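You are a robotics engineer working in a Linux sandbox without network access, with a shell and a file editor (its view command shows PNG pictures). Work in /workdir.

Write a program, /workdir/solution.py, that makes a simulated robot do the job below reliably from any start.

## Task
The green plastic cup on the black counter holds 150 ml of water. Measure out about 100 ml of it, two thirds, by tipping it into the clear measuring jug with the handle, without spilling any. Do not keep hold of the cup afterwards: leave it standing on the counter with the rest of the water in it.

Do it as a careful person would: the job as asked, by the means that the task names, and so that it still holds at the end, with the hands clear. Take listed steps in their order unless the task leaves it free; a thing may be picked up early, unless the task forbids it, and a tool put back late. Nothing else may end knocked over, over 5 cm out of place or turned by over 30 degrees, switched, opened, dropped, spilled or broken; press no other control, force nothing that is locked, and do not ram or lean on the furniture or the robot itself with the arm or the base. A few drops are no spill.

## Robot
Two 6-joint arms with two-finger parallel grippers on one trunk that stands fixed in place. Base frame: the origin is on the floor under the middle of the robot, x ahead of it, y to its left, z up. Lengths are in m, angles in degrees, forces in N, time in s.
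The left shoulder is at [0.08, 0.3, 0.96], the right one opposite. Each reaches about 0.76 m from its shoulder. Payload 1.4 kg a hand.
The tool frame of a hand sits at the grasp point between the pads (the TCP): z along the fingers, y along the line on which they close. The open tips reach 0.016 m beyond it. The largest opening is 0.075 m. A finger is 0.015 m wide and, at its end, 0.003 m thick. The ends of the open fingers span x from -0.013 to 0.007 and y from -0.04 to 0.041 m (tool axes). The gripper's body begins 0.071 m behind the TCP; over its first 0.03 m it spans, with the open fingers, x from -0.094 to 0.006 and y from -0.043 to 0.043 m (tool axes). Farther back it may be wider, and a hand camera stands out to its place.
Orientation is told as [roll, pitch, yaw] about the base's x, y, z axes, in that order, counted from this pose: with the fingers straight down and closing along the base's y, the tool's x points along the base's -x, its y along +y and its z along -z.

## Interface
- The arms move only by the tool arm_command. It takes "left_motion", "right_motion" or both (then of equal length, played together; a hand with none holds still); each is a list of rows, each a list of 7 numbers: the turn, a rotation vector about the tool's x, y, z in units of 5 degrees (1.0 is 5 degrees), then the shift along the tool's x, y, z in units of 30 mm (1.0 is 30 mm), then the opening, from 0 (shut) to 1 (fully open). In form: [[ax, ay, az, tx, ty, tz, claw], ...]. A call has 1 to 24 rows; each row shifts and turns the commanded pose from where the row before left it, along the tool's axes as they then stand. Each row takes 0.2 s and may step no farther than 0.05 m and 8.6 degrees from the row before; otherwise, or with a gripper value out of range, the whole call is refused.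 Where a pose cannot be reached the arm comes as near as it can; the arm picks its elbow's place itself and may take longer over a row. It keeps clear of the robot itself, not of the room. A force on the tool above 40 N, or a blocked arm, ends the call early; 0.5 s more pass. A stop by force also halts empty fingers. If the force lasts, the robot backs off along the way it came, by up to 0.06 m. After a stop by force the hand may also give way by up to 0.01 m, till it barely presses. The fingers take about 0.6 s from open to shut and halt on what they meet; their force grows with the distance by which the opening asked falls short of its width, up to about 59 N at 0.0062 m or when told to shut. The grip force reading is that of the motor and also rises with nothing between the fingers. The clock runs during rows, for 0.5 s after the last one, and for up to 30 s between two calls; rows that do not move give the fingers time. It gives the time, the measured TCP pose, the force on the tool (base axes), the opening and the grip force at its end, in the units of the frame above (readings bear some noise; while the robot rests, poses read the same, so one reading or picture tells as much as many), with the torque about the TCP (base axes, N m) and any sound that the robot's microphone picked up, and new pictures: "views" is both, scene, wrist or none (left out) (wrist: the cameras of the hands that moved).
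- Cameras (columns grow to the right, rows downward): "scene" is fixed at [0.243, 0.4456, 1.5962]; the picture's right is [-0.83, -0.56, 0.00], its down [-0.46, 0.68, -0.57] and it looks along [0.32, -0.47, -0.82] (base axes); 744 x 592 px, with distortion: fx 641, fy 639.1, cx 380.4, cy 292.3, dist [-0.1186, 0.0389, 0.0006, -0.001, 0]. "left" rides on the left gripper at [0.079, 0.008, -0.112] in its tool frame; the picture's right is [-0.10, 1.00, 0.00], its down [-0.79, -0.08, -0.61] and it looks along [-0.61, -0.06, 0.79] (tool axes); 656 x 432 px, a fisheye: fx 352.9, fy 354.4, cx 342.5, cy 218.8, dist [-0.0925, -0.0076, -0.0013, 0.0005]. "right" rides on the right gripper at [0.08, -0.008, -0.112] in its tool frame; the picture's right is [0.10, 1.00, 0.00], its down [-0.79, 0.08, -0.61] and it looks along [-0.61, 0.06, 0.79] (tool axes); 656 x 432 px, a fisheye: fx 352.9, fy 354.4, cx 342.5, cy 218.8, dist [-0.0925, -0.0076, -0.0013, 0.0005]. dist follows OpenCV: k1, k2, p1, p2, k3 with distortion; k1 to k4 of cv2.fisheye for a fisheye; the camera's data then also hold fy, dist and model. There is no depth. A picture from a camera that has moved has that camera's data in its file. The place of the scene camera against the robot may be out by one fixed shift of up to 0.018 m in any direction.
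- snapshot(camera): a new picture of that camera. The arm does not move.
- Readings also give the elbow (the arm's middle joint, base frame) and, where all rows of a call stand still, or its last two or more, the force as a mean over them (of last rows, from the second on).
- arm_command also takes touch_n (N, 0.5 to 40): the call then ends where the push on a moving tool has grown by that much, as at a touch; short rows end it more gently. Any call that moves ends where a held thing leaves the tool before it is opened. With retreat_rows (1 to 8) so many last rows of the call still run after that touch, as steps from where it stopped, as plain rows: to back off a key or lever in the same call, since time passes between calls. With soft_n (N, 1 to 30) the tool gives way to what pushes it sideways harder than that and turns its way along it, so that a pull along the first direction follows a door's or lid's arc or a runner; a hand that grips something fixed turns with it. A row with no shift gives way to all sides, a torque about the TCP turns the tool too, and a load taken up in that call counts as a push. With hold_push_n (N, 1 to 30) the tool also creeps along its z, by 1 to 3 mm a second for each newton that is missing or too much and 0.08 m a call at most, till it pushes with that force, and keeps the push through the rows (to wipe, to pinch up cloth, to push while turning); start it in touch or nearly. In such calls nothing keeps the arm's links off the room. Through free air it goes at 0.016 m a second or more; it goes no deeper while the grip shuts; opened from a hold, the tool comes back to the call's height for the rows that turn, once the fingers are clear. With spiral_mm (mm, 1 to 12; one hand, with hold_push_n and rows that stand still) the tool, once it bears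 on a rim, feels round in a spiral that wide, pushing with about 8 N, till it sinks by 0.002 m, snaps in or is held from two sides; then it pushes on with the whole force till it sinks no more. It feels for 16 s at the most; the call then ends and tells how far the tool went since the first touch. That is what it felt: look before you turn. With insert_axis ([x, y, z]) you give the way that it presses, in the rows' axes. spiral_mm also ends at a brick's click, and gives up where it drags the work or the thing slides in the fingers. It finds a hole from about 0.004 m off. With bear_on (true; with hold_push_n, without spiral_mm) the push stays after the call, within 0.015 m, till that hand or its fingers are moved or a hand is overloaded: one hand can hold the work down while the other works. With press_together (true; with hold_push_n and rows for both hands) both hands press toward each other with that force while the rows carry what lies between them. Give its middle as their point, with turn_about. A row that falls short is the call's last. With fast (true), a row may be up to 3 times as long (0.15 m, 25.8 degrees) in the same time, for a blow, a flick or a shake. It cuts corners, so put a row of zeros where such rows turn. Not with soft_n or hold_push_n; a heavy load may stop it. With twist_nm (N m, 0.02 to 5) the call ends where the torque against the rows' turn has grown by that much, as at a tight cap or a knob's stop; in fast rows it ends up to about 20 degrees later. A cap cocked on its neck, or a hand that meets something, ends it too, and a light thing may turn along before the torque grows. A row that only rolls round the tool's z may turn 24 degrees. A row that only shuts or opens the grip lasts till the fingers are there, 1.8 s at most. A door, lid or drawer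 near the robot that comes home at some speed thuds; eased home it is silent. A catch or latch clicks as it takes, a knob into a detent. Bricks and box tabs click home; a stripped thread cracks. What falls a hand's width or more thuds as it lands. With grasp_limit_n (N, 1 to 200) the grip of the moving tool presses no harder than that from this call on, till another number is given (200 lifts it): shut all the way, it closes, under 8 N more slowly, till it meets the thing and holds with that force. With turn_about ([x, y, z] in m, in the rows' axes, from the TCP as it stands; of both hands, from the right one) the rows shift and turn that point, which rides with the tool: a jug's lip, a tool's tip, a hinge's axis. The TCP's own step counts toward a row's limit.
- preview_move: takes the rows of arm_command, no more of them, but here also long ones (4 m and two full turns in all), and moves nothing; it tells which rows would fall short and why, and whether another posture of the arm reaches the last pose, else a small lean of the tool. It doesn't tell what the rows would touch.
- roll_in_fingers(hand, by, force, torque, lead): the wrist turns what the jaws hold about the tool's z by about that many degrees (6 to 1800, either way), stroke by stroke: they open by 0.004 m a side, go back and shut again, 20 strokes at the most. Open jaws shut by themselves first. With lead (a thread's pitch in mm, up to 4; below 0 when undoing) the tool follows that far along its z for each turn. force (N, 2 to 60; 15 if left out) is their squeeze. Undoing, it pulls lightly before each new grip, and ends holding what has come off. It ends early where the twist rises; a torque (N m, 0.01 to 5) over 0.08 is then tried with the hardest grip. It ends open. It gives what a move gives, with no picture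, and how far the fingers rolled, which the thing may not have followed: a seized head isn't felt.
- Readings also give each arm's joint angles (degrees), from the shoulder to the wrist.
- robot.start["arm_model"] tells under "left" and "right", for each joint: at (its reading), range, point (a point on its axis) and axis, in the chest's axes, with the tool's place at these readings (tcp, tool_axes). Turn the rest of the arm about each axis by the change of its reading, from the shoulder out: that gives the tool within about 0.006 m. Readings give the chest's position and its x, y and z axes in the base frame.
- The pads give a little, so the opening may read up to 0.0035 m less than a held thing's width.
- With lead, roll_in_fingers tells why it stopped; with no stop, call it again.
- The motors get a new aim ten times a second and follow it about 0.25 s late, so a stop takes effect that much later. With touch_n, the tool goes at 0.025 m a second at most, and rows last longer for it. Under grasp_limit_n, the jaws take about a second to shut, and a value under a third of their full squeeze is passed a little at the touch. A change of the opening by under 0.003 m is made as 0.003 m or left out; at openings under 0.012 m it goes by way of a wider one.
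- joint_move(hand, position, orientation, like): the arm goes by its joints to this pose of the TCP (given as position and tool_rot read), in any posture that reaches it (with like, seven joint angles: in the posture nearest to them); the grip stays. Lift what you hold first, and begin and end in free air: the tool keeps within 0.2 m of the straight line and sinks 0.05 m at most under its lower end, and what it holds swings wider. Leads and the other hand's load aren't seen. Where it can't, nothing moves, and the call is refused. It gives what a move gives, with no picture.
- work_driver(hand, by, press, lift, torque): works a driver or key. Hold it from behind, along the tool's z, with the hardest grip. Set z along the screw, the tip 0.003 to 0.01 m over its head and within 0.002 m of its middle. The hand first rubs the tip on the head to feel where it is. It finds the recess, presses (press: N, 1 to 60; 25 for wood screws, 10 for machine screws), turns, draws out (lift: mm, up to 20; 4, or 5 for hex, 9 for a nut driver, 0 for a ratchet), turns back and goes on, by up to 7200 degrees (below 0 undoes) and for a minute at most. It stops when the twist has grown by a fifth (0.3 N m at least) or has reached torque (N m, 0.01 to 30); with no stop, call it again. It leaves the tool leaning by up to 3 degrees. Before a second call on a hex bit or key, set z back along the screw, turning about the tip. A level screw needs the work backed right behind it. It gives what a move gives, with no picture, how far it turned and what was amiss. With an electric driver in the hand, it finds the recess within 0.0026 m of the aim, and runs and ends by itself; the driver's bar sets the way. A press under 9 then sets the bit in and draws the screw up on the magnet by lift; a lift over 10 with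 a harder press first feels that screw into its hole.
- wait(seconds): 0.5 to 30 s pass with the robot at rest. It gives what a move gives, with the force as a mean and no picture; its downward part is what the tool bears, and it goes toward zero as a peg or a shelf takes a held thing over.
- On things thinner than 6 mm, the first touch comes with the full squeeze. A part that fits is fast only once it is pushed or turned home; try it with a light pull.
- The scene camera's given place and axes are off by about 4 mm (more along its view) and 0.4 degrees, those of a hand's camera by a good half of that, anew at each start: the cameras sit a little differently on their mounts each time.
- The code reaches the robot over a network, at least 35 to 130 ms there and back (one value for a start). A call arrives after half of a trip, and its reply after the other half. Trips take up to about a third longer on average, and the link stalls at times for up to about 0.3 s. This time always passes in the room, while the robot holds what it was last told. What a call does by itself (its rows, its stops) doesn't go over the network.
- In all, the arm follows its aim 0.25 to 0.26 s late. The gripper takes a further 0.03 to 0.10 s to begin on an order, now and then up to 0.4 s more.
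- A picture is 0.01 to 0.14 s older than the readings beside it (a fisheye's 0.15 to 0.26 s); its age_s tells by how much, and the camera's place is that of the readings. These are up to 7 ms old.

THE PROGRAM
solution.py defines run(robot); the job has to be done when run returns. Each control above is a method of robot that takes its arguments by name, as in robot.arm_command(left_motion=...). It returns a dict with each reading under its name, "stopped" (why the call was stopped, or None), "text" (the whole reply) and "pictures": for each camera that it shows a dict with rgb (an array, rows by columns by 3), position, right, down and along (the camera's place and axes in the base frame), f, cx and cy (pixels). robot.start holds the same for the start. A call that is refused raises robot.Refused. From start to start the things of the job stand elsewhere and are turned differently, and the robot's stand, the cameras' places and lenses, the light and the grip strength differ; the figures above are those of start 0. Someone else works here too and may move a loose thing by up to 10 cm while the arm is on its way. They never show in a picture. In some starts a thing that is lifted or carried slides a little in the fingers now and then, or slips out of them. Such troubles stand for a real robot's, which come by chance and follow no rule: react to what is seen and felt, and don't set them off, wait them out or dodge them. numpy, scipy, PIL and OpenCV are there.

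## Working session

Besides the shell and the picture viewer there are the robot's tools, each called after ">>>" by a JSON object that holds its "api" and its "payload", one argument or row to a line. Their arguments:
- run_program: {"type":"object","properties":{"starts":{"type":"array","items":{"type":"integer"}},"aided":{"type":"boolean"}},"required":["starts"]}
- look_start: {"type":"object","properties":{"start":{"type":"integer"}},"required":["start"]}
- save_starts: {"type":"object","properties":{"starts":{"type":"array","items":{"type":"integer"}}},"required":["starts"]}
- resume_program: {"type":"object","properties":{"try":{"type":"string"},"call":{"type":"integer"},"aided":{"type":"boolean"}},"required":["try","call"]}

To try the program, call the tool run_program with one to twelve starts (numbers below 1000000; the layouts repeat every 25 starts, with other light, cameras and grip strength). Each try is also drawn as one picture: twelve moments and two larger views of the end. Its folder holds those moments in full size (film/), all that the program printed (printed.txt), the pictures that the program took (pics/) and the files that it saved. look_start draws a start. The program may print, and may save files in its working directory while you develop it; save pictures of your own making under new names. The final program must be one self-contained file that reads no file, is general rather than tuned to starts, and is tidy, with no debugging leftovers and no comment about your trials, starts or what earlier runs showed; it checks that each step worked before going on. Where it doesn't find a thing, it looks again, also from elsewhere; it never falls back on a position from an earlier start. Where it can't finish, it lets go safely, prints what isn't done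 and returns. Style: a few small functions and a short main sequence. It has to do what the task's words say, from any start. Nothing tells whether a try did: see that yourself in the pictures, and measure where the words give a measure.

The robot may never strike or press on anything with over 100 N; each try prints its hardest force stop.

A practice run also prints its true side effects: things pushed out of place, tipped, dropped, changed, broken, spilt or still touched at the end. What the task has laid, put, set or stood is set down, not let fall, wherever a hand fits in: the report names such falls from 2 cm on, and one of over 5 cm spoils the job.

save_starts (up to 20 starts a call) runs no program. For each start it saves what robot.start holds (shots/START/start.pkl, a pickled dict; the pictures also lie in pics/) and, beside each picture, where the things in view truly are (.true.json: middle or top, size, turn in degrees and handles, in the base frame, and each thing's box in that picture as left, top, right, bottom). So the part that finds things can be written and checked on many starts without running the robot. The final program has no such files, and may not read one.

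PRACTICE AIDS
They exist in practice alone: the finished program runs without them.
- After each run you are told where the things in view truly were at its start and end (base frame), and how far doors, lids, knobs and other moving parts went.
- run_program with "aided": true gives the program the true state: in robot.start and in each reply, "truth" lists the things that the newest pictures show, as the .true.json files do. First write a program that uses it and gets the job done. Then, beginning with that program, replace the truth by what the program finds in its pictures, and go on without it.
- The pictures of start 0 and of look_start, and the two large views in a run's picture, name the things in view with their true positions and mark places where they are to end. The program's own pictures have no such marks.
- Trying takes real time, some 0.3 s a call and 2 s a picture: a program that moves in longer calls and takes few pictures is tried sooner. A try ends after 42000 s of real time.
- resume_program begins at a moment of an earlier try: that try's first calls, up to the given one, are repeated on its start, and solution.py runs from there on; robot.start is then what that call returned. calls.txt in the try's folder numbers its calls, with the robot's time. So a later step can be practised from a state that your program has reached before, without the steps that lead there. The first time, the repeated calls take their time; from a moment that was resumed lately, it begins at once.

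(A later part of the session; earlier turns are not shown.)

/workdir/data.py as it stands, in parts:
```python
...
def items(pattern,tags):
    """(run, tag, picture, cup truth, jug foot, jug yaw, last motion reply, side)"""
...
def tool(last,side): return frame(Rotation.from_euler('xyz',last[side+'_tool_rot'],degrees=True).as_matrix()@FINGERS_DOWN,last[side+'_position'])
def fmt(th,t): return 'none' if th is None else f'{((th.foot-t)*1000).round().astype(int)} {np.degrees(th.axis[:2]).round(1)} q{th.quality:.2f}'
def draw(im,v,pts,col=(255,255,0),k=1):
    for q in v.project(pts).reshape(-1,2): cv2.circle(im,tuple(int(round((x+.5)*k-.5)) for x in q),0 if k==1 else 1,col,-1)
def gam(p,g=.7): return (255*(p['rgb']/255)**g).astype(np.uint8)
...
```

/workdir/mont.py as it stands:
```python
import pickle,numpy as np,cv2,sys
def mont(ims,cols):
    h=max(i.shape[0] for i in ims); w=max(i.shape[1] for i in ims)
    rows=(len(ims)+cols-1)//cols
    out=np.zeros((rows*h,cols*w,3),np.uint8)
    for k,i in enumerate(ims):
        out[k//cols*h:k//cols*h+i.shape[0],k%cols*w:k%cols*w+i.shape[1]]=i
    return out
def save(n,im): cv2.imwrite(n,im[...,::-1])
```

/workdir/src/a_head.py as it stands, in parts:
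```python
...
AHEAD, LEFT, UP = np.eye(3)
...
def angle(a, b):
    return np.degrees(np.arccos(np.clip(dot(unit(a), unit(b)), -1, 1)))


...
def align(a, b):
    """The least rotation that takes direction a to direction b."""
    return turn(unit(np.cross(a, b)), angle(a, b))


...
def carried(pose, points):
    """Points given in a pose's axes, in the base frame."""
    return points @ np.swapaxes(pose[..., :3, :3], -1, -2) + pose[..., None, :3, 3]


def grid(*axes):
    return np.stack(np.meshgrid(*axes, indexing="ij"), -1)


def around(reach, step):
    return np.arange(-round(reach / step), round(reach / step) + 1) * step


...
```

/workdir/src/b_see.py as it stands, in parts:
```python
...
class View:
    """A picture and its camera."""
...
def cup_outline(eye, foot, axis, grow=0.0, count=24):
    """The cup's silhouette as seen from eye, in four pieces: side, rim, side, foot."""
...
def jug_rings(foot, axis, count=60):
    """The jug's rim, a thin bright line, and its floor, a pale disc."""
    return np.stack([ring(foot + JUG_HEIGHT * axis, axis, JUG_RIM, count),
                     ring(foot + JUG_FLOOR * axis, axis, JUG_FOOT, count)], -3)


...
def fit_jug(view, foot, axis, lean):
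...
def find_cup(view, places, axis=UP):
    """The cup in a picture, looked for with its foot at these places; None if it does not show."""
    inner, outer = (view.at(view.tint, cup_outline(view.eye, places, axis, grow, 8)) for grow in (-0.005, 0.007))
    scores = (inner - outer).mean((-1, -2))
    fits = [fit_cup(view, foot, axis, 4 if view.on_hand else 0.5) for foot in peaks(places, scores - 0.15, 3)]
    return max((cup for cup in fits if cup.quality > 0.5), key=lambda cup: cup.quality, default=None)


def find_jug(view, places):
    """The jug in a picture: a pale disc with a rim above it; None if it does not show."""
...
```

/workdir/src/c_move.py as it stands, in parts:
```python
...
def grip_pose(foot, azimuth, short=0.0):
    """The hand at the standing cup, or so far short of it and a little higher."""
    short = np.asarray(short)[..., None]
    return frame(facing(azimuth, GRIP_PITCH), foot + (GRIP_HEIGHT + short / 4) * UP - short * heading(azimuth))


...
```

```bash
cd /workdir; cat src/c_move.py dev_log.py exp4.py data.py show.py lay.py
```

```text
# ---------------------------------------------------------------- moving

class Arm:
    """One arm: what it can reach, where it is, and where it was last sent."""

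    def __init__(self, robot, side):
        self.robot, self.side, self.reply = robot, side, robot.start
        self.inward = 1 if side == "right" else -1
        model = robot.start["arm_model"][side]
        self.base = np.add(robot.start["chest position"], [*model["point"][0][:2], model["point"][1][2]])
        self.limits = np.array(model["range"])[3:]
        self.aim, self.claw = self.pose, 1.0

    @property
    def pose(self):
        rot = Rotation.from_euler("xyz", self.reply[self.side + "_tool_rot"], degrees=True).as_matrix()
        return frame(rot @ FINGERS_DOWN, self.reply[self.side + "_position"])

    @property
    def width(self):
        return self.reply[self.side + "_width"]

    def slack(self, poses):
        """What the arm has to spare at these poses, in degrees of its joints or mm of reach."""
        x, y, z = np.moveaxis(poses[..., :3, :3], -1, 0)
        wrist = poses[..., :3, 3] + poses[..., :3, :3] @ WRIST - self.base
        out = heading(bearing(wrist))
        side = np.cross(UP, out)
        link = unit(z - dot(z, side)[..., None] * side)
        span = wrist - WRIST_LINK * link - SHOULDER * out
        reach = np.linalg.norm(span, axis=-1)
        bend = np.arccos(np.clip((reach ** 2 - UPPER_ARM ** 2 - FOREARM ** 2) / (2 * UPPER_ARM * FOREARM), -1, 1))
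        lift = np.arctan2(dot(span, out), span[..., 2]) - np.arcsin(np.clip(FOREARM * np.sin(bend) / reach, 0, 1))
        across = np.cross(side, link)
        joints = np.degrees(np.stack([
            bend + CROOK,
            np.arctan2(dot(link, out), link[..., 2]) % (2 * np.pi) - lift - bend - CROOK,
            np.pi / 2 - self.inward * np.arcsin(dot(z, side)),
            -self.inward * np.arctan2(dot(across, y), dot(across, x))], -1))
        spare = np.minimum(joints - self.limits[:, 0], self.limits[:, 1] - joints).min(-1) - 8
        return np.minimum(spare, 1000 * (UPPER_ARM + FOREARM - reach))

    def follow(self, poses, **options):
        """Takes the hand through poses, 0.2 s apart, aiming beyond them by as much as it now sags."""
        now = self.pose
        aims = frame(self.aim[:3, :3] @ now[:3, :3].T @ poses[:, :3, :3],
                     poses[:, :3, 3] + self.aim[:3, 3] - now[:3, 3])
        steps = np.linalg.inv([self.aim, *aims[:-1]]) @ aims
        turns = Rotation.from_matrix(steps[:, :3, :3]).as_rotvec(degrees=True)
        rows = np.c_[turns / 5, steps[:, :3, 3] / 0.03, np.full(len(aims), self.claw)]
        for part in np.array_split(rows, -(-len(rows) // 24)):
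            self.reply = self.robot.arm_command(**{self.side + "_motion": part.tolist()}, **options)
            if self.reply["stopped"]:
                self.aim = self.pose
                raise Trouble(f"the {self.side} arm was stopped: {self.reply['stopped']}")
        self.aim = aims[-1]

    def glide(self, *goals, speed=0.2):
        """Moves straight from goal to goal, easing in and out."""
        starts = [self.pose, *goals]
        self.follow(np.concatenate([between(start, goal, speed) for start, goal in zip(starts, goals)]))

    def set_claw(self, claw):
        self.claw = claw
        self.follow(np.array([self.pose] * 4), grasp_limit_n=GRIP_FORCE)

    def look(self):
        return View(self.robot.snapshot(camera=self.side)["pictures"][self.side])


def between(start, goal, speed):
    """Poses 0.2 s apart from start to goal; speed is the highest, with 5 mm counting like a degree."""
    shift = goal[:3, 3] - start[:3, 3]
    spin = Rotation.from_matrix(goal[:3, :3] @ start[:3, :3].T).as_rotvec(degrees=True)
    count = int(max(np.linalg.norm(shift), 0.006 * np.linalg.norm(spin)) / (0.2 * speed)) + 3
    pace = np.minimum(np.minimum(np.arange(count) + 1, count - np.arange(count)), 3)
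    done = np.cumsum(pace) / pace.sum()
    return frame(turn(spin, done) @ start[:3, :3], start[:3, 3] + done[:, None] * shift)


# ---------------------------------------------------------------- planning

def facing(azimuth, pitch):
    """The hand's axes with its fingers pointing toward an azimuth, pitch degrees below level."""
    return turn(UP, azimuth) @ turn(LEFT, np.subtract(pitch, 90)) @ FINGERS_DOWN


def grip_pose(foot, azimuth, short=0.0):
    """The hand at the standing cup, or so far short of it and a little higher."""
    short = np.asarray(short)[..., None]
    return frame(facing(azimuth, GRIP_PITCH), foot + (GRIP_HEIGHT + short / 4) * UP - short * heading(azimuth))


def clearance(poses, jug):
    """The gap between the hand and the jug, whichever way its handle points."""
    balls = carried(poses, HAND[:, :3]) - jug.foot
    beside, above = np.linalg.norm(balls[..., :2], axis=-1) - JUG_HANDLE, balls[..., 2] - JUG_HEIGHT
    return (np.maximum(beside, above) - HAND[:, 3]).min(-1)


def plan_grip(arm, foot, jug):
    """The best azimuth to take or leave the cup by, and its merit: below 0 if it will not do."""
    swing = around(48, 4)
    azimuths = bearing(foot - arm.base) + swing
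    poses = grip_pose(foot, azimuths[:, None], [0, 0.04, 0.08, STANDOFF])
    slack = np.minimum(arm.slack(poses).min(1), arm.slack(shifted(poses[:, -1], LIFT * UP))) - 8
    room = 1000 * clearance(poses, jug).min(1) + 15
    merit = np.where(np.minimum(slack, room) > 0, np.minimum(slack, 10) + np.minimum(room, 50) + 25 - abs(swing) / 2, -1)
    return azimuths[merit.argmax()], merit.max()


def survey_pose(arm, swing, pitch):
    """The hand drawn back and up, its camera on the counter."""
    return frame(facing(arm.inward * swing, pitch), arm.base + 0.32 * heading(arm.inward * swing) + 0.12 * UP)


def peek_pose(arm, foot, pitch=38):
    """The hand on its side, so that its camera looks steeply into the cup."""
    rot = facing(bearing(foot - arm.base), pitch) @ turn(UP, -90 * arm.inward)
    gaze = unit(np.array([-0.3, 0.47 * arm.inward, 1]))
    return frame(rot, foot + 0.025 * UP - rot @ (CAMERA + 0.3 * gaze))


def plain_grip(arm, aside):
    """The hand in the cup's axes, where x points to the lip. The fingers come in from one side."""
    return grip_pose(np.zeros(3), -arm.inward * aside)


def pour_pose(grip, jug, toward, tilt, place):
    """The hand with the cup tilted toward an azimuth. The place tells how far the cup's lip
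    lies past the jug's middle and to its left, and how far the cup's heel is above the rim."""
    rot = turn(LEFT, tilt)
    lip, heel = rot @ [CUP_RIM, 0, CUP_HEIGHT], rot @ [CUP_FOOT, 0, 0]
    foot = place + JUG_HEIGHT * UP - lip * AHEAD - heel * UP
    return frame(align(UP, jug.axis) @ turn(UP, toward), jug.foot) @ frame(rot, foot) @ grip


def plan_pour(arm, jug):
    """The best azimuth to pour toward, the fingers' angle to it, and the merit: below 0 if it will not do.
    The smaller that angle, the farther the lower finger is from the stream, but the shorter the reach."""
    swing, aside = grid(np.arange(60.0, 111, 2), np.arange(60.0, 81, 4)).reshape(-1, 2).T
    toward = bearing(jug.foot - arm.base) + arm.inward * swing
    places = np.array([SIGHT_PLACE, POUR_PLACE, POUR_PLACE, POUR_PLACE]) * [1, arm.inward, 1]
    poses = pour_pose(plain_grip(arm, aside[:, None]), jug, toward[:, None], [READY_TILT, READY_TILT, 60, 76], places)
    slack = arm.slack(poses).min(1) - 8
    merit = np.where(slack > 0, 2 * (81 - aside) + np.minimum(slack, 25) / 5 - abs(swing - 80) / 20, slack)
    return toward[merit.argmax()], aside[merit.argmax()], merit.max()




import pickle as _pickle, time as _time
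LOG=[]
class Logged:
    def __init__(s,robot): s._r=robot; s.start=robot.start; s.Refused=robot.Refused; LOG.append(('start',robot.start)); s.tag=''
    def __getattr__(s,name):
        f=getattr(s._r,name)
        def g(**k):
            t=_time.time(); r=f(**k); r['wall']=_time.time()-t; r['args']=k; LOG.append((s.tag or name,r)); return r
        return g
def truth(r,name):
    for th in r.get('truth') or []:
        if th['name']==name: return th
def dump(): _pickle.dump(LOG,open('log.pkl','wb'))
def nearby(reach=0.04): return grid(around(reach,0.008),around(reach,0.008),around(0.024,0.008))
def body(robot):
    arms=[Arm(robot,s) for s in ('right','left')]
    def look(arm,tag,scene=False):
        robot.tag=tag; v=arm.look()
        if scene: robot.tag=tag+'_scene'; robot.snapshot(camera='scene')
        robot.tag=''; print(tag,len(LOG),arm.reply.get('time'),arm.pose[:3,3].round(4),'lag',((arm.pose-arm.aim)[:3,3]*1000).round(1),arm.width,'wall %.0f'%sum(r.get('wall',0) for _,r in LOG)); return v
    for a in arms: a.glide(survey_pose(a,12,62),speed=0.23)
    for a in arms: look(a,'survey_'+a.side,a.side=='left')
    find=lambda n:next(truth(r,n) for _,r in LOG[::-1] if truth(r,n))
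    c=np.array(find('plastic cup')['centre'])-0.05*UP
    def true_jug():
        j=find('measuring jug'); return Thing(np.array(j['centre'])-0.0135*heading(j['yaw'])-0.0725*UP,UP,1)
    jug=true_jug()
    arm=max(arms,key=lambda a:plan_pour(a,jug)[2]-1000*(plan_grip(a,c,jug)[1]<0))
    arm.glide(peek_pose(arm,c),speed=0.23); look(arm,'peek')
    c=np.array(find('plastic cup')['centre'])-0.05*UP
    az,_=plan_grip(arm,c,jug); cup=Thing(c,UP,1)
    arm.glide(shifted(grip_pose(c,az,STANDOFF),LIFT*UP),grip_pose(c,az,STANDOFF),speed=0.23)
    v=look(arm,'in12'); cup=find_cup(v,c+nearby()); print(cup)
    for short in (0.06,0.03,0.004):
        arm.glide(frame(align(UP,cup.axis),cup.foot)@grip_pose(np.zeros(3),az,short),speed=0.1)
        v=look(arm,f'in{short}'); new=fit_cup(v,cup.foot,cup.axis,1); print(new)
        if new.quality>0.5: cup=new
    home,home_aim=arm.pose,arm.aim
    arm.set_claw(0); look(arm,'grip')
    high=shifted(home,LIFT*UP-0.06*heading(az))
    arm.glide(shifted(home,0.05*UP),high,speed=0.15); look(arm,'lift')
    jug=true_jug(); toward,aside,merit=plan_pour(arm,jug); print('plan',arm.side,toward,aside,merit)
    grip=plain_grip(arm,aside); side=np.array([1,arm.inward,1])
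    if merit>0:
        level=pour_pose(grip,jug,toward,0,(np.array(SIGHT_PLACE)-[0.04,0,0.01])*side)
        arm.glide(level,pour_pose(grip,jug,toward,READY_TILT,SIGHT_PLACE*side)); look(arm,'sight',True)
        arm.glide(pour_pose(grip,jug,toward,READY_TILT,POUR_PLACE*side),speed=0.1); look(arm,'ready',True)
        arm.glide(level,high); look(arm,'back')
    arm.glide(shifted(home,0.02*UP),speed=0.15)
    arm.glide(shifted(home_aim@np.linalg.inv(arm.aim)@arm.pose,-0.004*UP),speed=0.04); look(arm,'down')
    arm.set_claw(1); look(arm,'open')
    arm.glide(shifted(arm.pose,0.03*UP-0.12*heading(az)),speed=0.12); look(arm,'out')
def run(robot):
    try: body(Logged(robot))
    finally: dump()
import glob,time,sys
from show import *
exec(''.join(open(f).read() for f in ('src/a_head.py','src/b_see.py','src/c_move.py')))
def tr(r,name):
    for th in r.get('truth') or []:
        if th['name']==name: return th
def items(pattern,tags):
    """(run, tag, picture, cup truth, jug foot, jug yaw, last motion reply, side)"""
    for f in sorted(sum((glob.glob(f'runs/{p}/log.pkl') for p in pattern.split(',')),[]),key=lambda f:(f[5:8],int(f.split('start')[1].split('/')[0]))):
        L=pickle.load(open(f,'rb')); c=j=last=None
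        for t,r in L:
            c=tr(r,'plastic cup') or c; j=tr(r,'measuring jug') or j
            if 'time' in r: last=r
            if t in tags and r.get('pictures'):
                side=next(iter(r['pictures'])); jf=j and np.array(j['centre'])-0.0135*heading(j['yaw'])-0.072*UP
                yield f[5:-8].replace('_start','/'),t,r['pictures'][side],c,jf,j and j['yaw'],last,side
def tool(last,side): return frame(Rotation.from_euler('xyz',last[side+'_tool_rot'],degrees=True).as_matrix()@FINGERS_DOWN,last[side+'_position'])
def fmt(th,t): return 'none' if th is None else f'{((th.foot-t)*1000).round().astype(int)} {np.degrees(th.axis[:2]).round(1)} q{th.quality:.2f}'
def draw(im,v,pts,col=(255,255,0),k=1):
    for q in v.project(pts).reshape(-1,2): cv2.circle(im,tuple(int(round((x+.5)*k-.5)) for x in q),0 if k==1 else 1,col,-1)
def gam(p,g=.7): return (255*(p['rgb']/255)**g).astype(np.uint8)
D='008*,009*'
import sys
from mont import *
def load(run):
    L=pickle.load(open(f'runs/{run}/log.pkl','rb')); return L,dict(L)
def pic(r,cam=None,g=0.7):
    p=r['pictures']; return (255*(p[cam or next(iter(p))]['rgb']/255)**g).astype(np.uint8)
if __name__=='__main__':
    runs=sys.argv[1].split(','); tags=sys.argv[2].split(','); cols=int(sys.argv[3]) if len(sys.argv)>3 else len(tags); sc=float(sys.argv[4]) if len(sys.argv)>4 else 1
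    ims=[]
    for run in runs:
        L,d=load(run)
        for t in tags:
            im=pic(d[t]) if t in d else np.zeros((432,656,3),np.uint8)
            if im.shape[0]>432: im=cv2.resize(im,(543,432),interpolation=cv2.INTER_AREA)
            cv2.putText(im,f'{run} {t}',(5,425),0,.7,(255,255,0),2); ims.append(cv2.resize(im,None,fx=sc,fy=sc,interpolation=cv2.INTER_AREA))
    save('v/a.png',mont(ims,cols))
import pickle,json
def layout(i):
    T={}
    for c in ('scene','left','right'):
        for t in json.load(open(f'/workdir/shots/{i}/pics/000_{c}.true.json'))['things']: T.setdefault(t['name'],t)
    c=np.array(T['plastic cup']['centre'])-0.05*UP; j=T['measuring jug']; jf=np.array(j['centre'])-0.0135*heading(j['yaw']); jf[2]=0.744
    return c,jf,j['yaw']
class R:
    def __init__(s,i): s.start=pickle.load(open(f'/workdir/shots/{i}/start.pkl','rb'))
```

```bash
cd /workdir; python show.py 009_start1,009_start7,009_start18 peek,lift,sight,ready 4 0.75; cat t17.py t18.py; sed -n 1,40p t12.py
```

```text
from data import *
for run,t,p,c,jf,yaw,last,side in items(D,('survey_right','survey_left','sight')):
    v=View(p); t0=time.time()
    if t=='sight': places=jf+grid(around(.07,.006),around(.07,.006),[0.]); cup=None
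    else: places=counter_places(COUNTER,0.006); cup=find_cup(v,counter_places(COUNTER,0.01))
    jug=find_jug(v,places)
    print(run,t,'cup',fmt(cup,np.array(c['centre'])-.05*UP),'jug',fmt(jug,jf),'%.1f'%(time.time()-t0))
from data import *
ims=[];ims2=[]
for run,t,p,c,jf,yaw,last,side in items(D,('sight',)):
    v=View(p); jug=find_jug(v,jf+grid(around(.07,.006),around(.07,.006),[0.]))
    im=gam(p,.6)
    if jug:
        F=frame(align(UP,jug.axis)@turn(UP,yaw+180),jug.foot)
        g=grid(np.arange(-.075,.075,.0005),np.arange(-.075,.085,.0005))
        P=carried(F,np.dstack([g[...,1],g[...,0],0*g[...,0]+JUG_HEIGHT]).reshape(-1,3)).reshape(g.shape[:2]+(3,))
        uv=v.project(P).astype(np.float32); r=cv2.remap(im,uv[...,0],uv[...,1],cv2.INTER_CUBIC)
        for a in range(0,360,10):
            for rr in ((59,) if 50<a<310 else (59,65,71)): cv2.circle(r,(int(round(150+2*rr*np.cos(np.radians(a)))),int(round(150+2*rr*np.sin(np.radians(a))))),1,(255,0,0) if rr==59 else (0,255,255),-1)
        cv2.putText(r,run,(5,20),0,.6,(255,255,0),1); ims.append(r)
        draw(im,v,jug_rings(jug.foot,jug.axis,30))
    im=im[:300,356:] if side=='right' else im[:300,:300]
    ims2.append(im)
save('v/a.png',mont(ims+ims2[:12],6))
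import time
from mont import *
exec(open('src/a_head.py').read()+open('src/b_see.py').read())
from exp_lib import truth,rot_of
def rays(view,pixels):
    flat=(pixels-view.centre)/view.focal; t=np.linspace(0,1.3,200)
    t=np.interp(np.linalg.norm(flat,axis=-1,keepdims=True),t*np.polyval([*view.dist[::-1],1],t*t),t)
    return np.concatenate([np.sin(t)*unit(flat),np.cos(t)],-1)@view.axes
def clear(view,pixels):
    u,v=np.moveaxis((pixels-view.centre)/view.focal,-1,0); h,w=view.grey.shape
    return (pixels>5).all(-1)&(pixels<[w-6,h-6]).all(-1)&(np.hypot(u,v)<0.9)&(v<-0.15+1.2*np.maximum(abs(u)-0.29,0))
def plumb(view,dbg=False):
    gy,gx=(gaussian_filter(view.grey,1,order=o) for o in ((1,0),(0,1)))
    g=gx+1j*gy
    tensor=gaussian_filter(g*g,3); power=gaussian_filter(abs(g)**2,3)
    coh=abs(tensor)/(power+1e-3)
    pix=np.argwhere((coh>0.7)&(abs(g)**2>power))[:,::-1].astype(float)
    pix=pix[clear(view,pix)&(sample(maximum_filter(view.tint,13),pix)<0.3)]
    ij=pix[:,1].astype(int),pix[:,0].astype(int)
    a=np.angle(tensor[ij])/2; w=coh[ij]**4
    sight=rays(view,pix); n=unit(np.cross(sight,rays(view,pix+np.c_[-np.sin(a),np.cos(a)])))
    def skew(x):
        R=turn(unit(np.r_[x[:2],0]),np.hypot(*x[:2]))@turn(UP,x[2])
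        return np.degrees(abs(n@R)/np.sqrt(1.001-(sight@R)**2)),R
    cost=lambda x,s:-(w*np.exp(-0.5*(skew(x)[0].min(1)/s)**2)).sum()
    from scipy.optimize import minimize
    x=min(grid(around(6,3),around(6,3),around(30,3)).reshape(-1,3),key=lambda x:cost(x,2.5))
    for s in (2.5,1.2):
        x=minimize(cost,x,args=(s,),method='Nelder-Mead',options=dict(initial_simplex=x+np.r_[np.zeros((1,3)),np.eye(3)],xatol=.02,fatol=.05)).x
    e,R=skew(x)
    if dbg is not False:
        col=np.array([(255,0,0),(255,255,0),(0,255,255)])[e.argmin(1)]; col[e.min(1)>2]=(120,0,160); dbg[ij]=col
    return R[:,2],x,[(int(((e.argmin(1)==k)&(e.min(1)<2)).sum())) for k in range(3)],len(pix)
if __name__=='__main__':
  d=dict(pickle.load(open('runs/004_start2/log.pkl','rb'))); e=dict(pickle.load(open('runs/005_start27/log.pkl','rb')))
  ims=[]
  for D,keys in ((d,['pre','in0.06','in0.0','grip','lift','p0','th30','th45','th52','th58','th62','th66','th70','th74','back']),(e,['pre','in0.06','in0.0','grip','lift','p0','back'])):
    for k in keys:
        r=D[k]; v=View(r['pictures']['right']); im=(255*(r['pictures']['right']['rgb']/255)**0.7).astype(np.uint8)
        t=time.time(); up,x,cnt,n=plumb(v,im); T=truth(r,'plastic cup'); R=rot_of(r['right_tool_rot'])
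```

View /workdir/v/a.png

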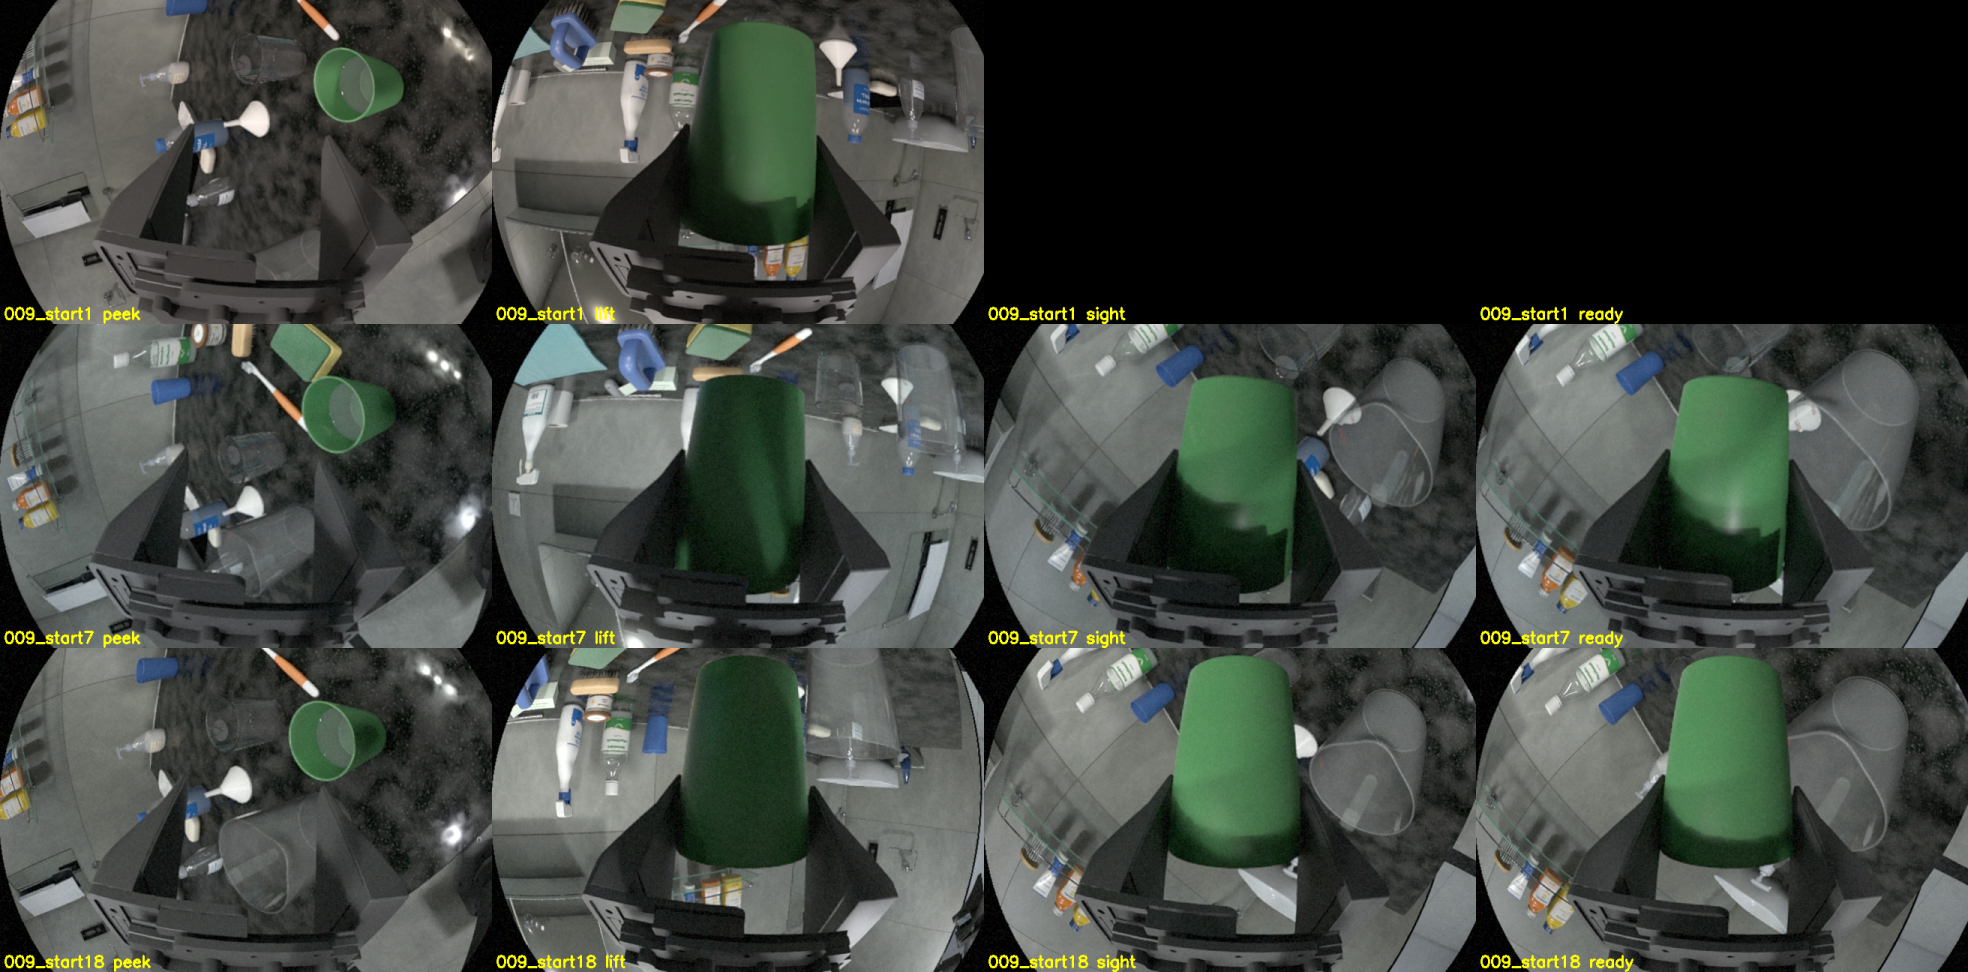

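```bash
cd /workdir; cat > t19.py <<'E'
from data import *
ims=[]
for run,t,p,c,jf,yaw,last,side in items(D,('lift','sight','ready','back')):
    v=View(p); T=tool(last,side); t0=time.time()
    G=T@np.linalg.inv(grip_pose(np.zeros(3),0))   # cup frame, x = along fingers
    places=carried(G,grid(around(.012,.004),around(.004,.004),np.arange(-.04,.02,.003)).reshape(-1,3)).reshape(7,3,-1,3)
    cup=find_cup(v,places,G[:3,2])
    if cup is None: print(run,t,'none'); im=gam(p,.6)
    else:
        f=(cup.foot-G[:3,3])@G[:3,:3]; a=cup.axis@G[:3,:3]
        print(run,t,(f*1000).round(1),np.degrees(a[:2]).round(1),'q%.2f'%cup.quality,'apparent tilt %.1f'%angle(cup.axis,UP),'true',c.get('tilt'),last[side+'_width'],'%.1f'%(time.time()-t0))
        im=gam(p,.6); draw(im,v,cup_outline(v.eye,cup.foot,cup.axis))
    if t in('lift','ready'):
        im=im[:,180:500].copy(); cv2.putText(im,run+t,(5,425),0,.6,(255,255,0),1); ims.append(im)
save('v/a.png',mont(ims[:24],6))
E
python t19.py
```

```text
008/0 lift none
008/0 sight [4.8 2.6 1. ] [-2.1  0.9] q0.65 apparent tilt 37.8 true 37 0.0696 0.0
008/0 ready [4.5 2.1 0.8] [-1.5  1.3] q0.60 apparent tilt 40.3 true 39 0.0696 0.0
008/0 back none
008/5 lift [ 0.1 -0.6 -6.3] [-0.1  0.2] q0.52 apparent tilt 2.1 true 3 0.0699 0.0
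008/5 sight [-0.7  0.5 -6.1] [-0.3 -0.3] q0.66 apparent tilt 41.9 true 45 0.0699 0.1
008/5 ready [-0.4  0.4 -6. ] [-0.4 -0.2] q0.64 apparent tilt 42.3 true 45 0.0699 0.0
008/5 back [ 1.  -0.1 -6.6] [-1.3 -0.1] q0.56 apparent tilt 4.5 true 2 0.0699 0.1
009/1 lift [  7.1   2.3 -15.7] [-2.2 -0.5] q0.65 apparent tilt 5.8 true 2 0.0704 0.1
009/3 lift [ 9.2  1.7 -2.7] [-3.4  0.1] q0.60 apparent tilt 1.9 true 2 0.0693 0.1
009/3 sight [ 7.2  2.1 -3.1] [-1.7 -0.1] q0.61 apparent tilt 38.2 true 39 0.0693 0.1
009/3 ready [ 7.5  1.8 -3.5] [-1.6 -0.3] q0.60 apparent tilt 42.1 true 43 0.0693 0.1
009/3 back [11.2  1.4 -3. ] [-3.9  0.3] q0.57 apparent tilt 3.3 true 2 0.0693 0.1
009/4 lift [ 3.1 -0.4 -2.5] [ 0.9 -0.2] q0.60 apparent tilt 3.8 true 4 0.0694 0.0
009/4 sight [ 2.8  0.8 -2.7] [1. 0.] q0.70 apparent tilt 43.1 true 45 0.0694 0.0
009/4 ready [ 2.9  0.3 -2.7] [0.8 0. ] q0.69 apparent tilt 42.8 true 45 0.0694 0.0
009/4 back [ 3.4 -0.9 -2.5] [ 0.9 -0. ] q0.68 apparent tilt 2.8 true 2 0.0694 0.0
009/6 lift none
009/6 sight [ 3.7  1.2 -4.7] [-0.9 -0.2] q0.76 apparent tilt 40.6 true 39 0.0701 0.0
009/6 ready [ 3.8  1.6 -4.7] [-0.8 -0.4] q0.76 apparent tilt 41.7 true 41 0.0701 0.1
009/6 back none
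009/7 lift [10.1 -1.7 -1.1] [-0.5 -0.1] q0.53 apparent tilt 2.2 true 3 0.0686 0.1
009/7 sight [ 8.6 -1.5 -0.7] [ 0.8 -0.5] q0.60 apparent tilt 42.0 true 43 0.0677 0.0
009/7 ready [ 8.7 -1.3 -0.5] [ 1.5 -0.1] q0.59 apparent tilt 43.5 true 44 0.0677 0.1
009/7 back none
009/12 lift [ 6.5 -0.2  0.3] [-1.5 -0.2] q0.65 apparent tilt 5.8 true 2 0.0688 0.1
009/12 sight [5.9 0.4 1.1] [-1.1 -0.6] q0.66 apparent tilt 38.9 true 40 0.0688 0.0
009/12 ready [ 4.9 -0.1  0.8] [-0.3 -0.4] q0.66 apparent tilt 42.5 true 43 0.0688 0.0
009/12 back [5.9 0.1 0.4] [-1.  -0.4] q0.66 apparent tilt 3.7 true 2 0.0688 0.1
009/15 lift [ 6.2  1.9 -0.9] [-1.3 -0.2] q0.56 apparent tilt 3.5 true 2 0.0686 0.1
009/15 sight [ 5.7  1.2 -1.4] [-1.8  0.3] q0.79 apparent tilt 38.7 true 42 0.0686 0.0
009/15 ready [ 5.6  1.2 -1.4] [-1.7  0.2] q0.73 apparent tilt 41.4 true 45 0.0686 0.0
009/15 back [ 6.   2.  -0.3] [-1.3 -0.2] q0.66 apparent tilt 3.2 true 2 0.0686 0.1
009/18 lift [ 11.   -6.7 -25.5] [-2.   3.5] q0.65 apparent tilt 0.8 true 2 0.0718 0.1
009/18 sight [ 11.   -6.2 -25.1] [-2.  3.] q0.88 apparent tilt 43.4 true 46 0.0718 0.0
009/18 ready [ 11.1  -6.4 -25.7] [-2.2  3.2] q0.79 apparent tilt 44.2 true 47 0.0718 0.0
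009/18 back [ 10.7  -6.8 -25.6] [-1.8  3.3] q0.60 apparent tilt 2.7 true 3 0.0718 0.0
009/20 lift [ 4.4 -0.1 -2.6] [-1.2  1. ] q0.52 apparent tilt 2.8 true 3 0.068 0.1
009/20 sight [ 5.4 -0.3 -1.9] [-1.5  0.8] q0.69 apparent tilt 37.9 true 41 0.068 0.0
009/20 ready [ 3.9 -0.1 -2.3] [0.  0.8] q0.70 apparent tilt 41.8 true 44 0.068 0.0
009/20 back [ 4.2  0.  -2.7] [-0.5  0.8] q0.61 apparent tilt 4.2 true 2 0.068 0.1
009/22 lift [ 3.5 -3.1 -2.7] [-0.3  1.1] q0.64 apparent tilt 2.3 true 4 0.0684 0.0
009/22 sight [ 3.2 -2.9 -3.3] [-0.1  0.9] q0.71 apparent tilt 38.5 true 38 0.0684 0.1
009/22 ready [ 2.4 -2.7 -3.5] [0.6 0.6] q0.71 apparent tilt 42.3 true 42 0.0684 0.1
009/22 back [ 8.1 -3.5 -1.6] [-3.2  1.5] q0.69 apparent tilt 4.4 true 2 0.0684 0.0
009/24 lift [  7.1   0.6 -24.6] [-0.3 -0.6] q0.67 apparent tilt 5.9 true 4 0.0707 0.0
009/24 sight [  7.8   0.8 -23.4] [-0.7 -0.5] q0.83 apparent tilt 41.2 true 45 0.0707 0.1
009/24 ready [  7.9   0.6 -24.1] [-0.9 -0.8] q0.85 apparent tilt 41.6 true 46 0.0707 0.0
009/24 back [  6.8   0.6 -24.2] [-0.5 -0.7] q0.59 apparent tilt 6.0 true 1 0.0707 0.0
009/34 lift [0.3 1.1 2. ] [2.5 0.1] q0.54 apparent tilt 7.9 true 7 0.0674 0.0
009/34 sight [-0.3 -0.1  2. ] [ 2.7 -0.2] q0.64 apparent tilt 40.6 true 38 0.0674 0.0
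009/34 ready [-0.8  0.4  1.4] [ 3.1 -0.1] q0.67 apparent tilt 44.1 true 42 0.0674 0.1
009/34 back [-4.5  1.1  5.1] [ 5.4 -0.6] q0.54 apparent tilt 7.9 true 6 0.0671 0.1
```

View /workdir/v/a.png

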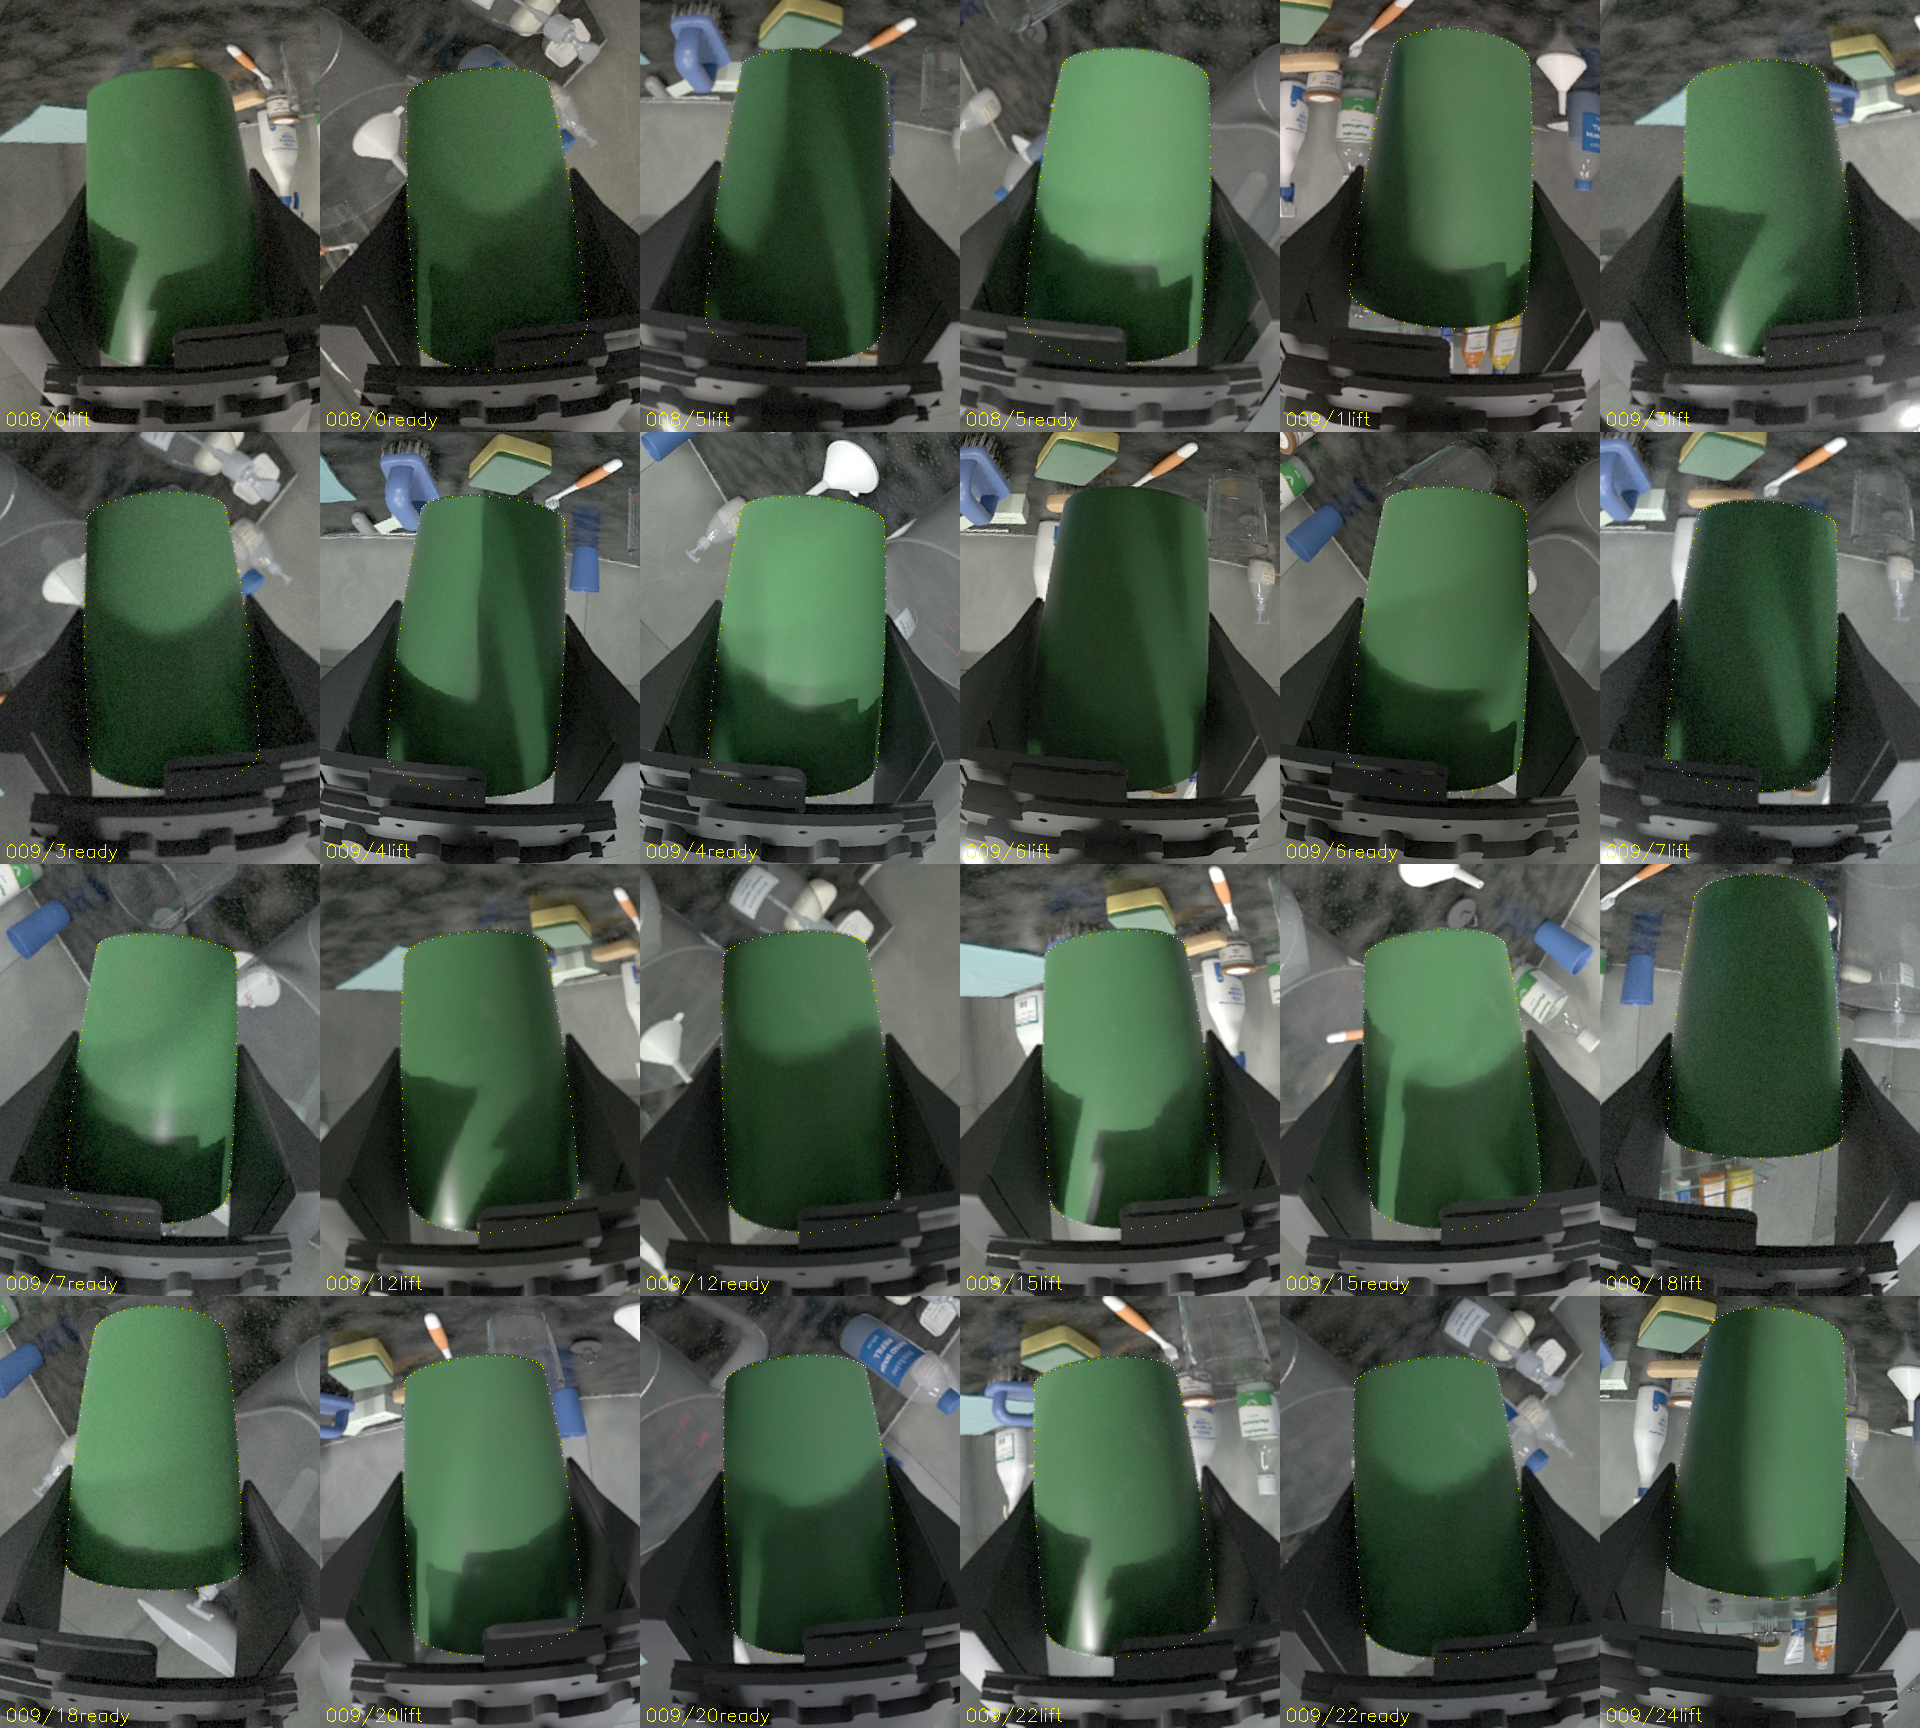

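```bash
cd /workdir; cat > t20.py <<'E'
from data import *
def held(v,T):
    G=T@np.linalg.inv(grip_pose(np.zeros(3),0))
    places=carried(G,grid(around(.012,.004),around(.004,.004),np.arange(-.04,.02,.003)).reshape(-1,3)).reshape(7,3,-1,3)
    return find_cup(v,places,G[:3,2])
if __name__=='__main__':
  E=[]
  for run,t,p,c,jf,yaw,last,side in items(D,('sight','ready')):
    v=View(p); T=tool(last,side); cup=held(v,T)
    if t=='sight': jug=find_jug(v,jf+grid(around(.07,.006),around(.07,.006),[0.])); J=jug
    else: jug=J and fit_jug(v,J.foot,J.axis,2)
    if not jug: print(run,t,'none'); continue
    rel=(cup.foot+0.05*cup.axis-jug.foot)@align(UP,jug.axis)-(np.array(c['centre'])-jf)
    e=angle(cup.axis,jug.axis)-c['tilt']
    print(run,t,side,'jug',fmt(jug,jf),'tilt err %.1f'%e,'raw %.1f'%(angle(cup.axis,UP)-c['tilt']),'rel',(rel*1000).round(1))
    if t=='sight':E.append(e)
  print(np.mean(E),np.std(E))
E
python t20.py
```

```text
008/0 sight left jug [ -2  10 -12] [ 3.4 -1.4] q0.70 tilt err -0.5 raw 0.8 rel [ 0.2 -0.6  1.3]
008/0 ready left jug [  1  10 -11] [ 3.4 -1.5] q0.61 tilt err -0.2 raw 1.3 rel [-0.  -0.3  0.7]
008/5 sight right jug [13 24 17] [-3.1 -4.4] q0.60 tilt err -0.3 raw -3.1 rel [-2.5  1.3  1.6]
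008/5 ready right jug [ 6 17 19] [-1.9 -5.2] q0.54 tilt err 1.1 raw -2.7 rel [-2.7  7.8 -2.5]
009/3 sight left jug [ 6 -1 -1] [-0.3  0.5] q0.65 tilt err -0.3 raw -0.8 rel [ 0.6 -0.1  1.6]
009/3 ready left jug [ 5 -1 -1] [-0.2  0.5] q0.53 tilt err -0.4 raw -0.9 rel [ 1.  -1.7  1.1]
009/4 sight right jug [ 3  8 10] [-0.1 -1.8] q0.70 tilt err -0.4 raw -1.9 rel [-0.9  2.3 -2.1]
009/4 ready right jug [ 3 12  7] [-0.2 -2.5] q0.62 tilt err -0.1 raw -2.2 rel [-0.5  0.8  1. ]
009/6 sight right jug [11 -1 10] [-3.2 -0.9] q0.71 tilt err 1.7 raw 1.6 rel [ 6.  13.   0.2]
009/6 ready right jug [ 7  1 11] [-2.4 -0.5] q0.57 tilt err 0.6 raw 0.7 rel [ 2.2  9.1 -1.2]
009/7 sight right jug [7 5 9] [-0.5 -2.1] q0.60 tilt err 0.9 raw -1.0 rel [-2.8  7.   0.1]
009/7 ready right jug [ 5  3 11] [-0.9 -2.2] q0.57 tilt err 1.4 raw -0.5 rel [ 0.   7.5 -3. ]
009/12 sight left jug [-12  -9 -13] [3.8 1.4] q0.70 tilt err 0.2 raw -1.1 rel [0.8 1.  2.4]
009/12 ready left jug [ -8  -5 -14] [3.9 1.1] q0.56 tilt err 0.3 raw -0.5 rel [0.1 0.6 0.9]
009/15 sight left jug [  1 -13   6] [0.2 3. ] q0.68 tilt err -0.3 raw -3.3 rel [-1.7  1.7  0.9]
009/15 ready left jug [  0 -10   5] [0.4 3.3] q0.50 tilt err -0.3 raw -3.6 rel [-0.6 -0.5 -0.1]
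009/18 sight none
009/18 ready none
009/20 sight left jug [ 11 -10  12] [-2.5  1.9] q0.68 tilt err -1.4 raw -3.1 rel [-0.   1.5  0.7]
009/20 ready left jug [ 6 -8 14] [-2.1  2.3] q0.53 tilt err -0.1 raw -2.2 rel [ 1.7 -1.9 -2.4]
009/22 sight left jug [7 3 4] [-1.1 -0.7] q0.67 tilt err -0.1 raw 0.5 rel [-4.5 -2.6  1. ]
009/22 ready left jug [4 2 4] [-1.2 -0.5] q0.53 tilt err -0.1 raw 0.3 rel [-2.4 -3.1  0.4]
009/24 sight right jug [ 4 23 14] [-0.8 -4.1] q0.71 tilt err -0.4 raw -3.8 rel [-6.1 -4.1  0.7]
009/24 ready right jug [-2 16 17] [-0.3 -4.6] q0.56 tilt err -0.4 raw -4.4 rel [-2.9  3.1 -5.3]
009/34 sight left jug [ 0  9 -9] [ 1.  -2.6] q0.63 tilt err 0.1 raw 2.6 rel [-0.5  2.3  1.3]
009/34 ready left jug [ 1  9 -7] [ 1.  -2.6] q0.57 tilt err -0.4 raw 2.1 rel [-0.   0.6 -0. ]
-0.0827713077009727 0.7333142793177367
```

```bash
cd /workdir; cat > t21.py <<'E'
from t20 import *
ims=[]
for run,t,p,c,jf,yaw,last,side in items(D,('sight',)):
    if run not in ('008/5','009/6','009/7','009/18','009/20','009/24'): continue
    v=View(p); jug=find_jug(v,jf+grid(around(.07,.006),around(.07,.006),[0.]))
    im=cv2.resize(gam(p,.7),None,fx=2.5,fy=2.5,interpolation=cv2.INTER_CUBIC)
    if jug: draw(im,v,jug_rings(jug.foot,jug.axis,30),(255,0,0),2.5)
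    im=im[:700,-650:] if side=='right' else im[:700,:650]
    im=im.copy(); cv2.putText(im,run,(5,25),0,.8,(255,255,0),2); ims.append(im)
save('v/a.png',mont(ims,3))
E
python t21.py
```

```text
(no output)
```

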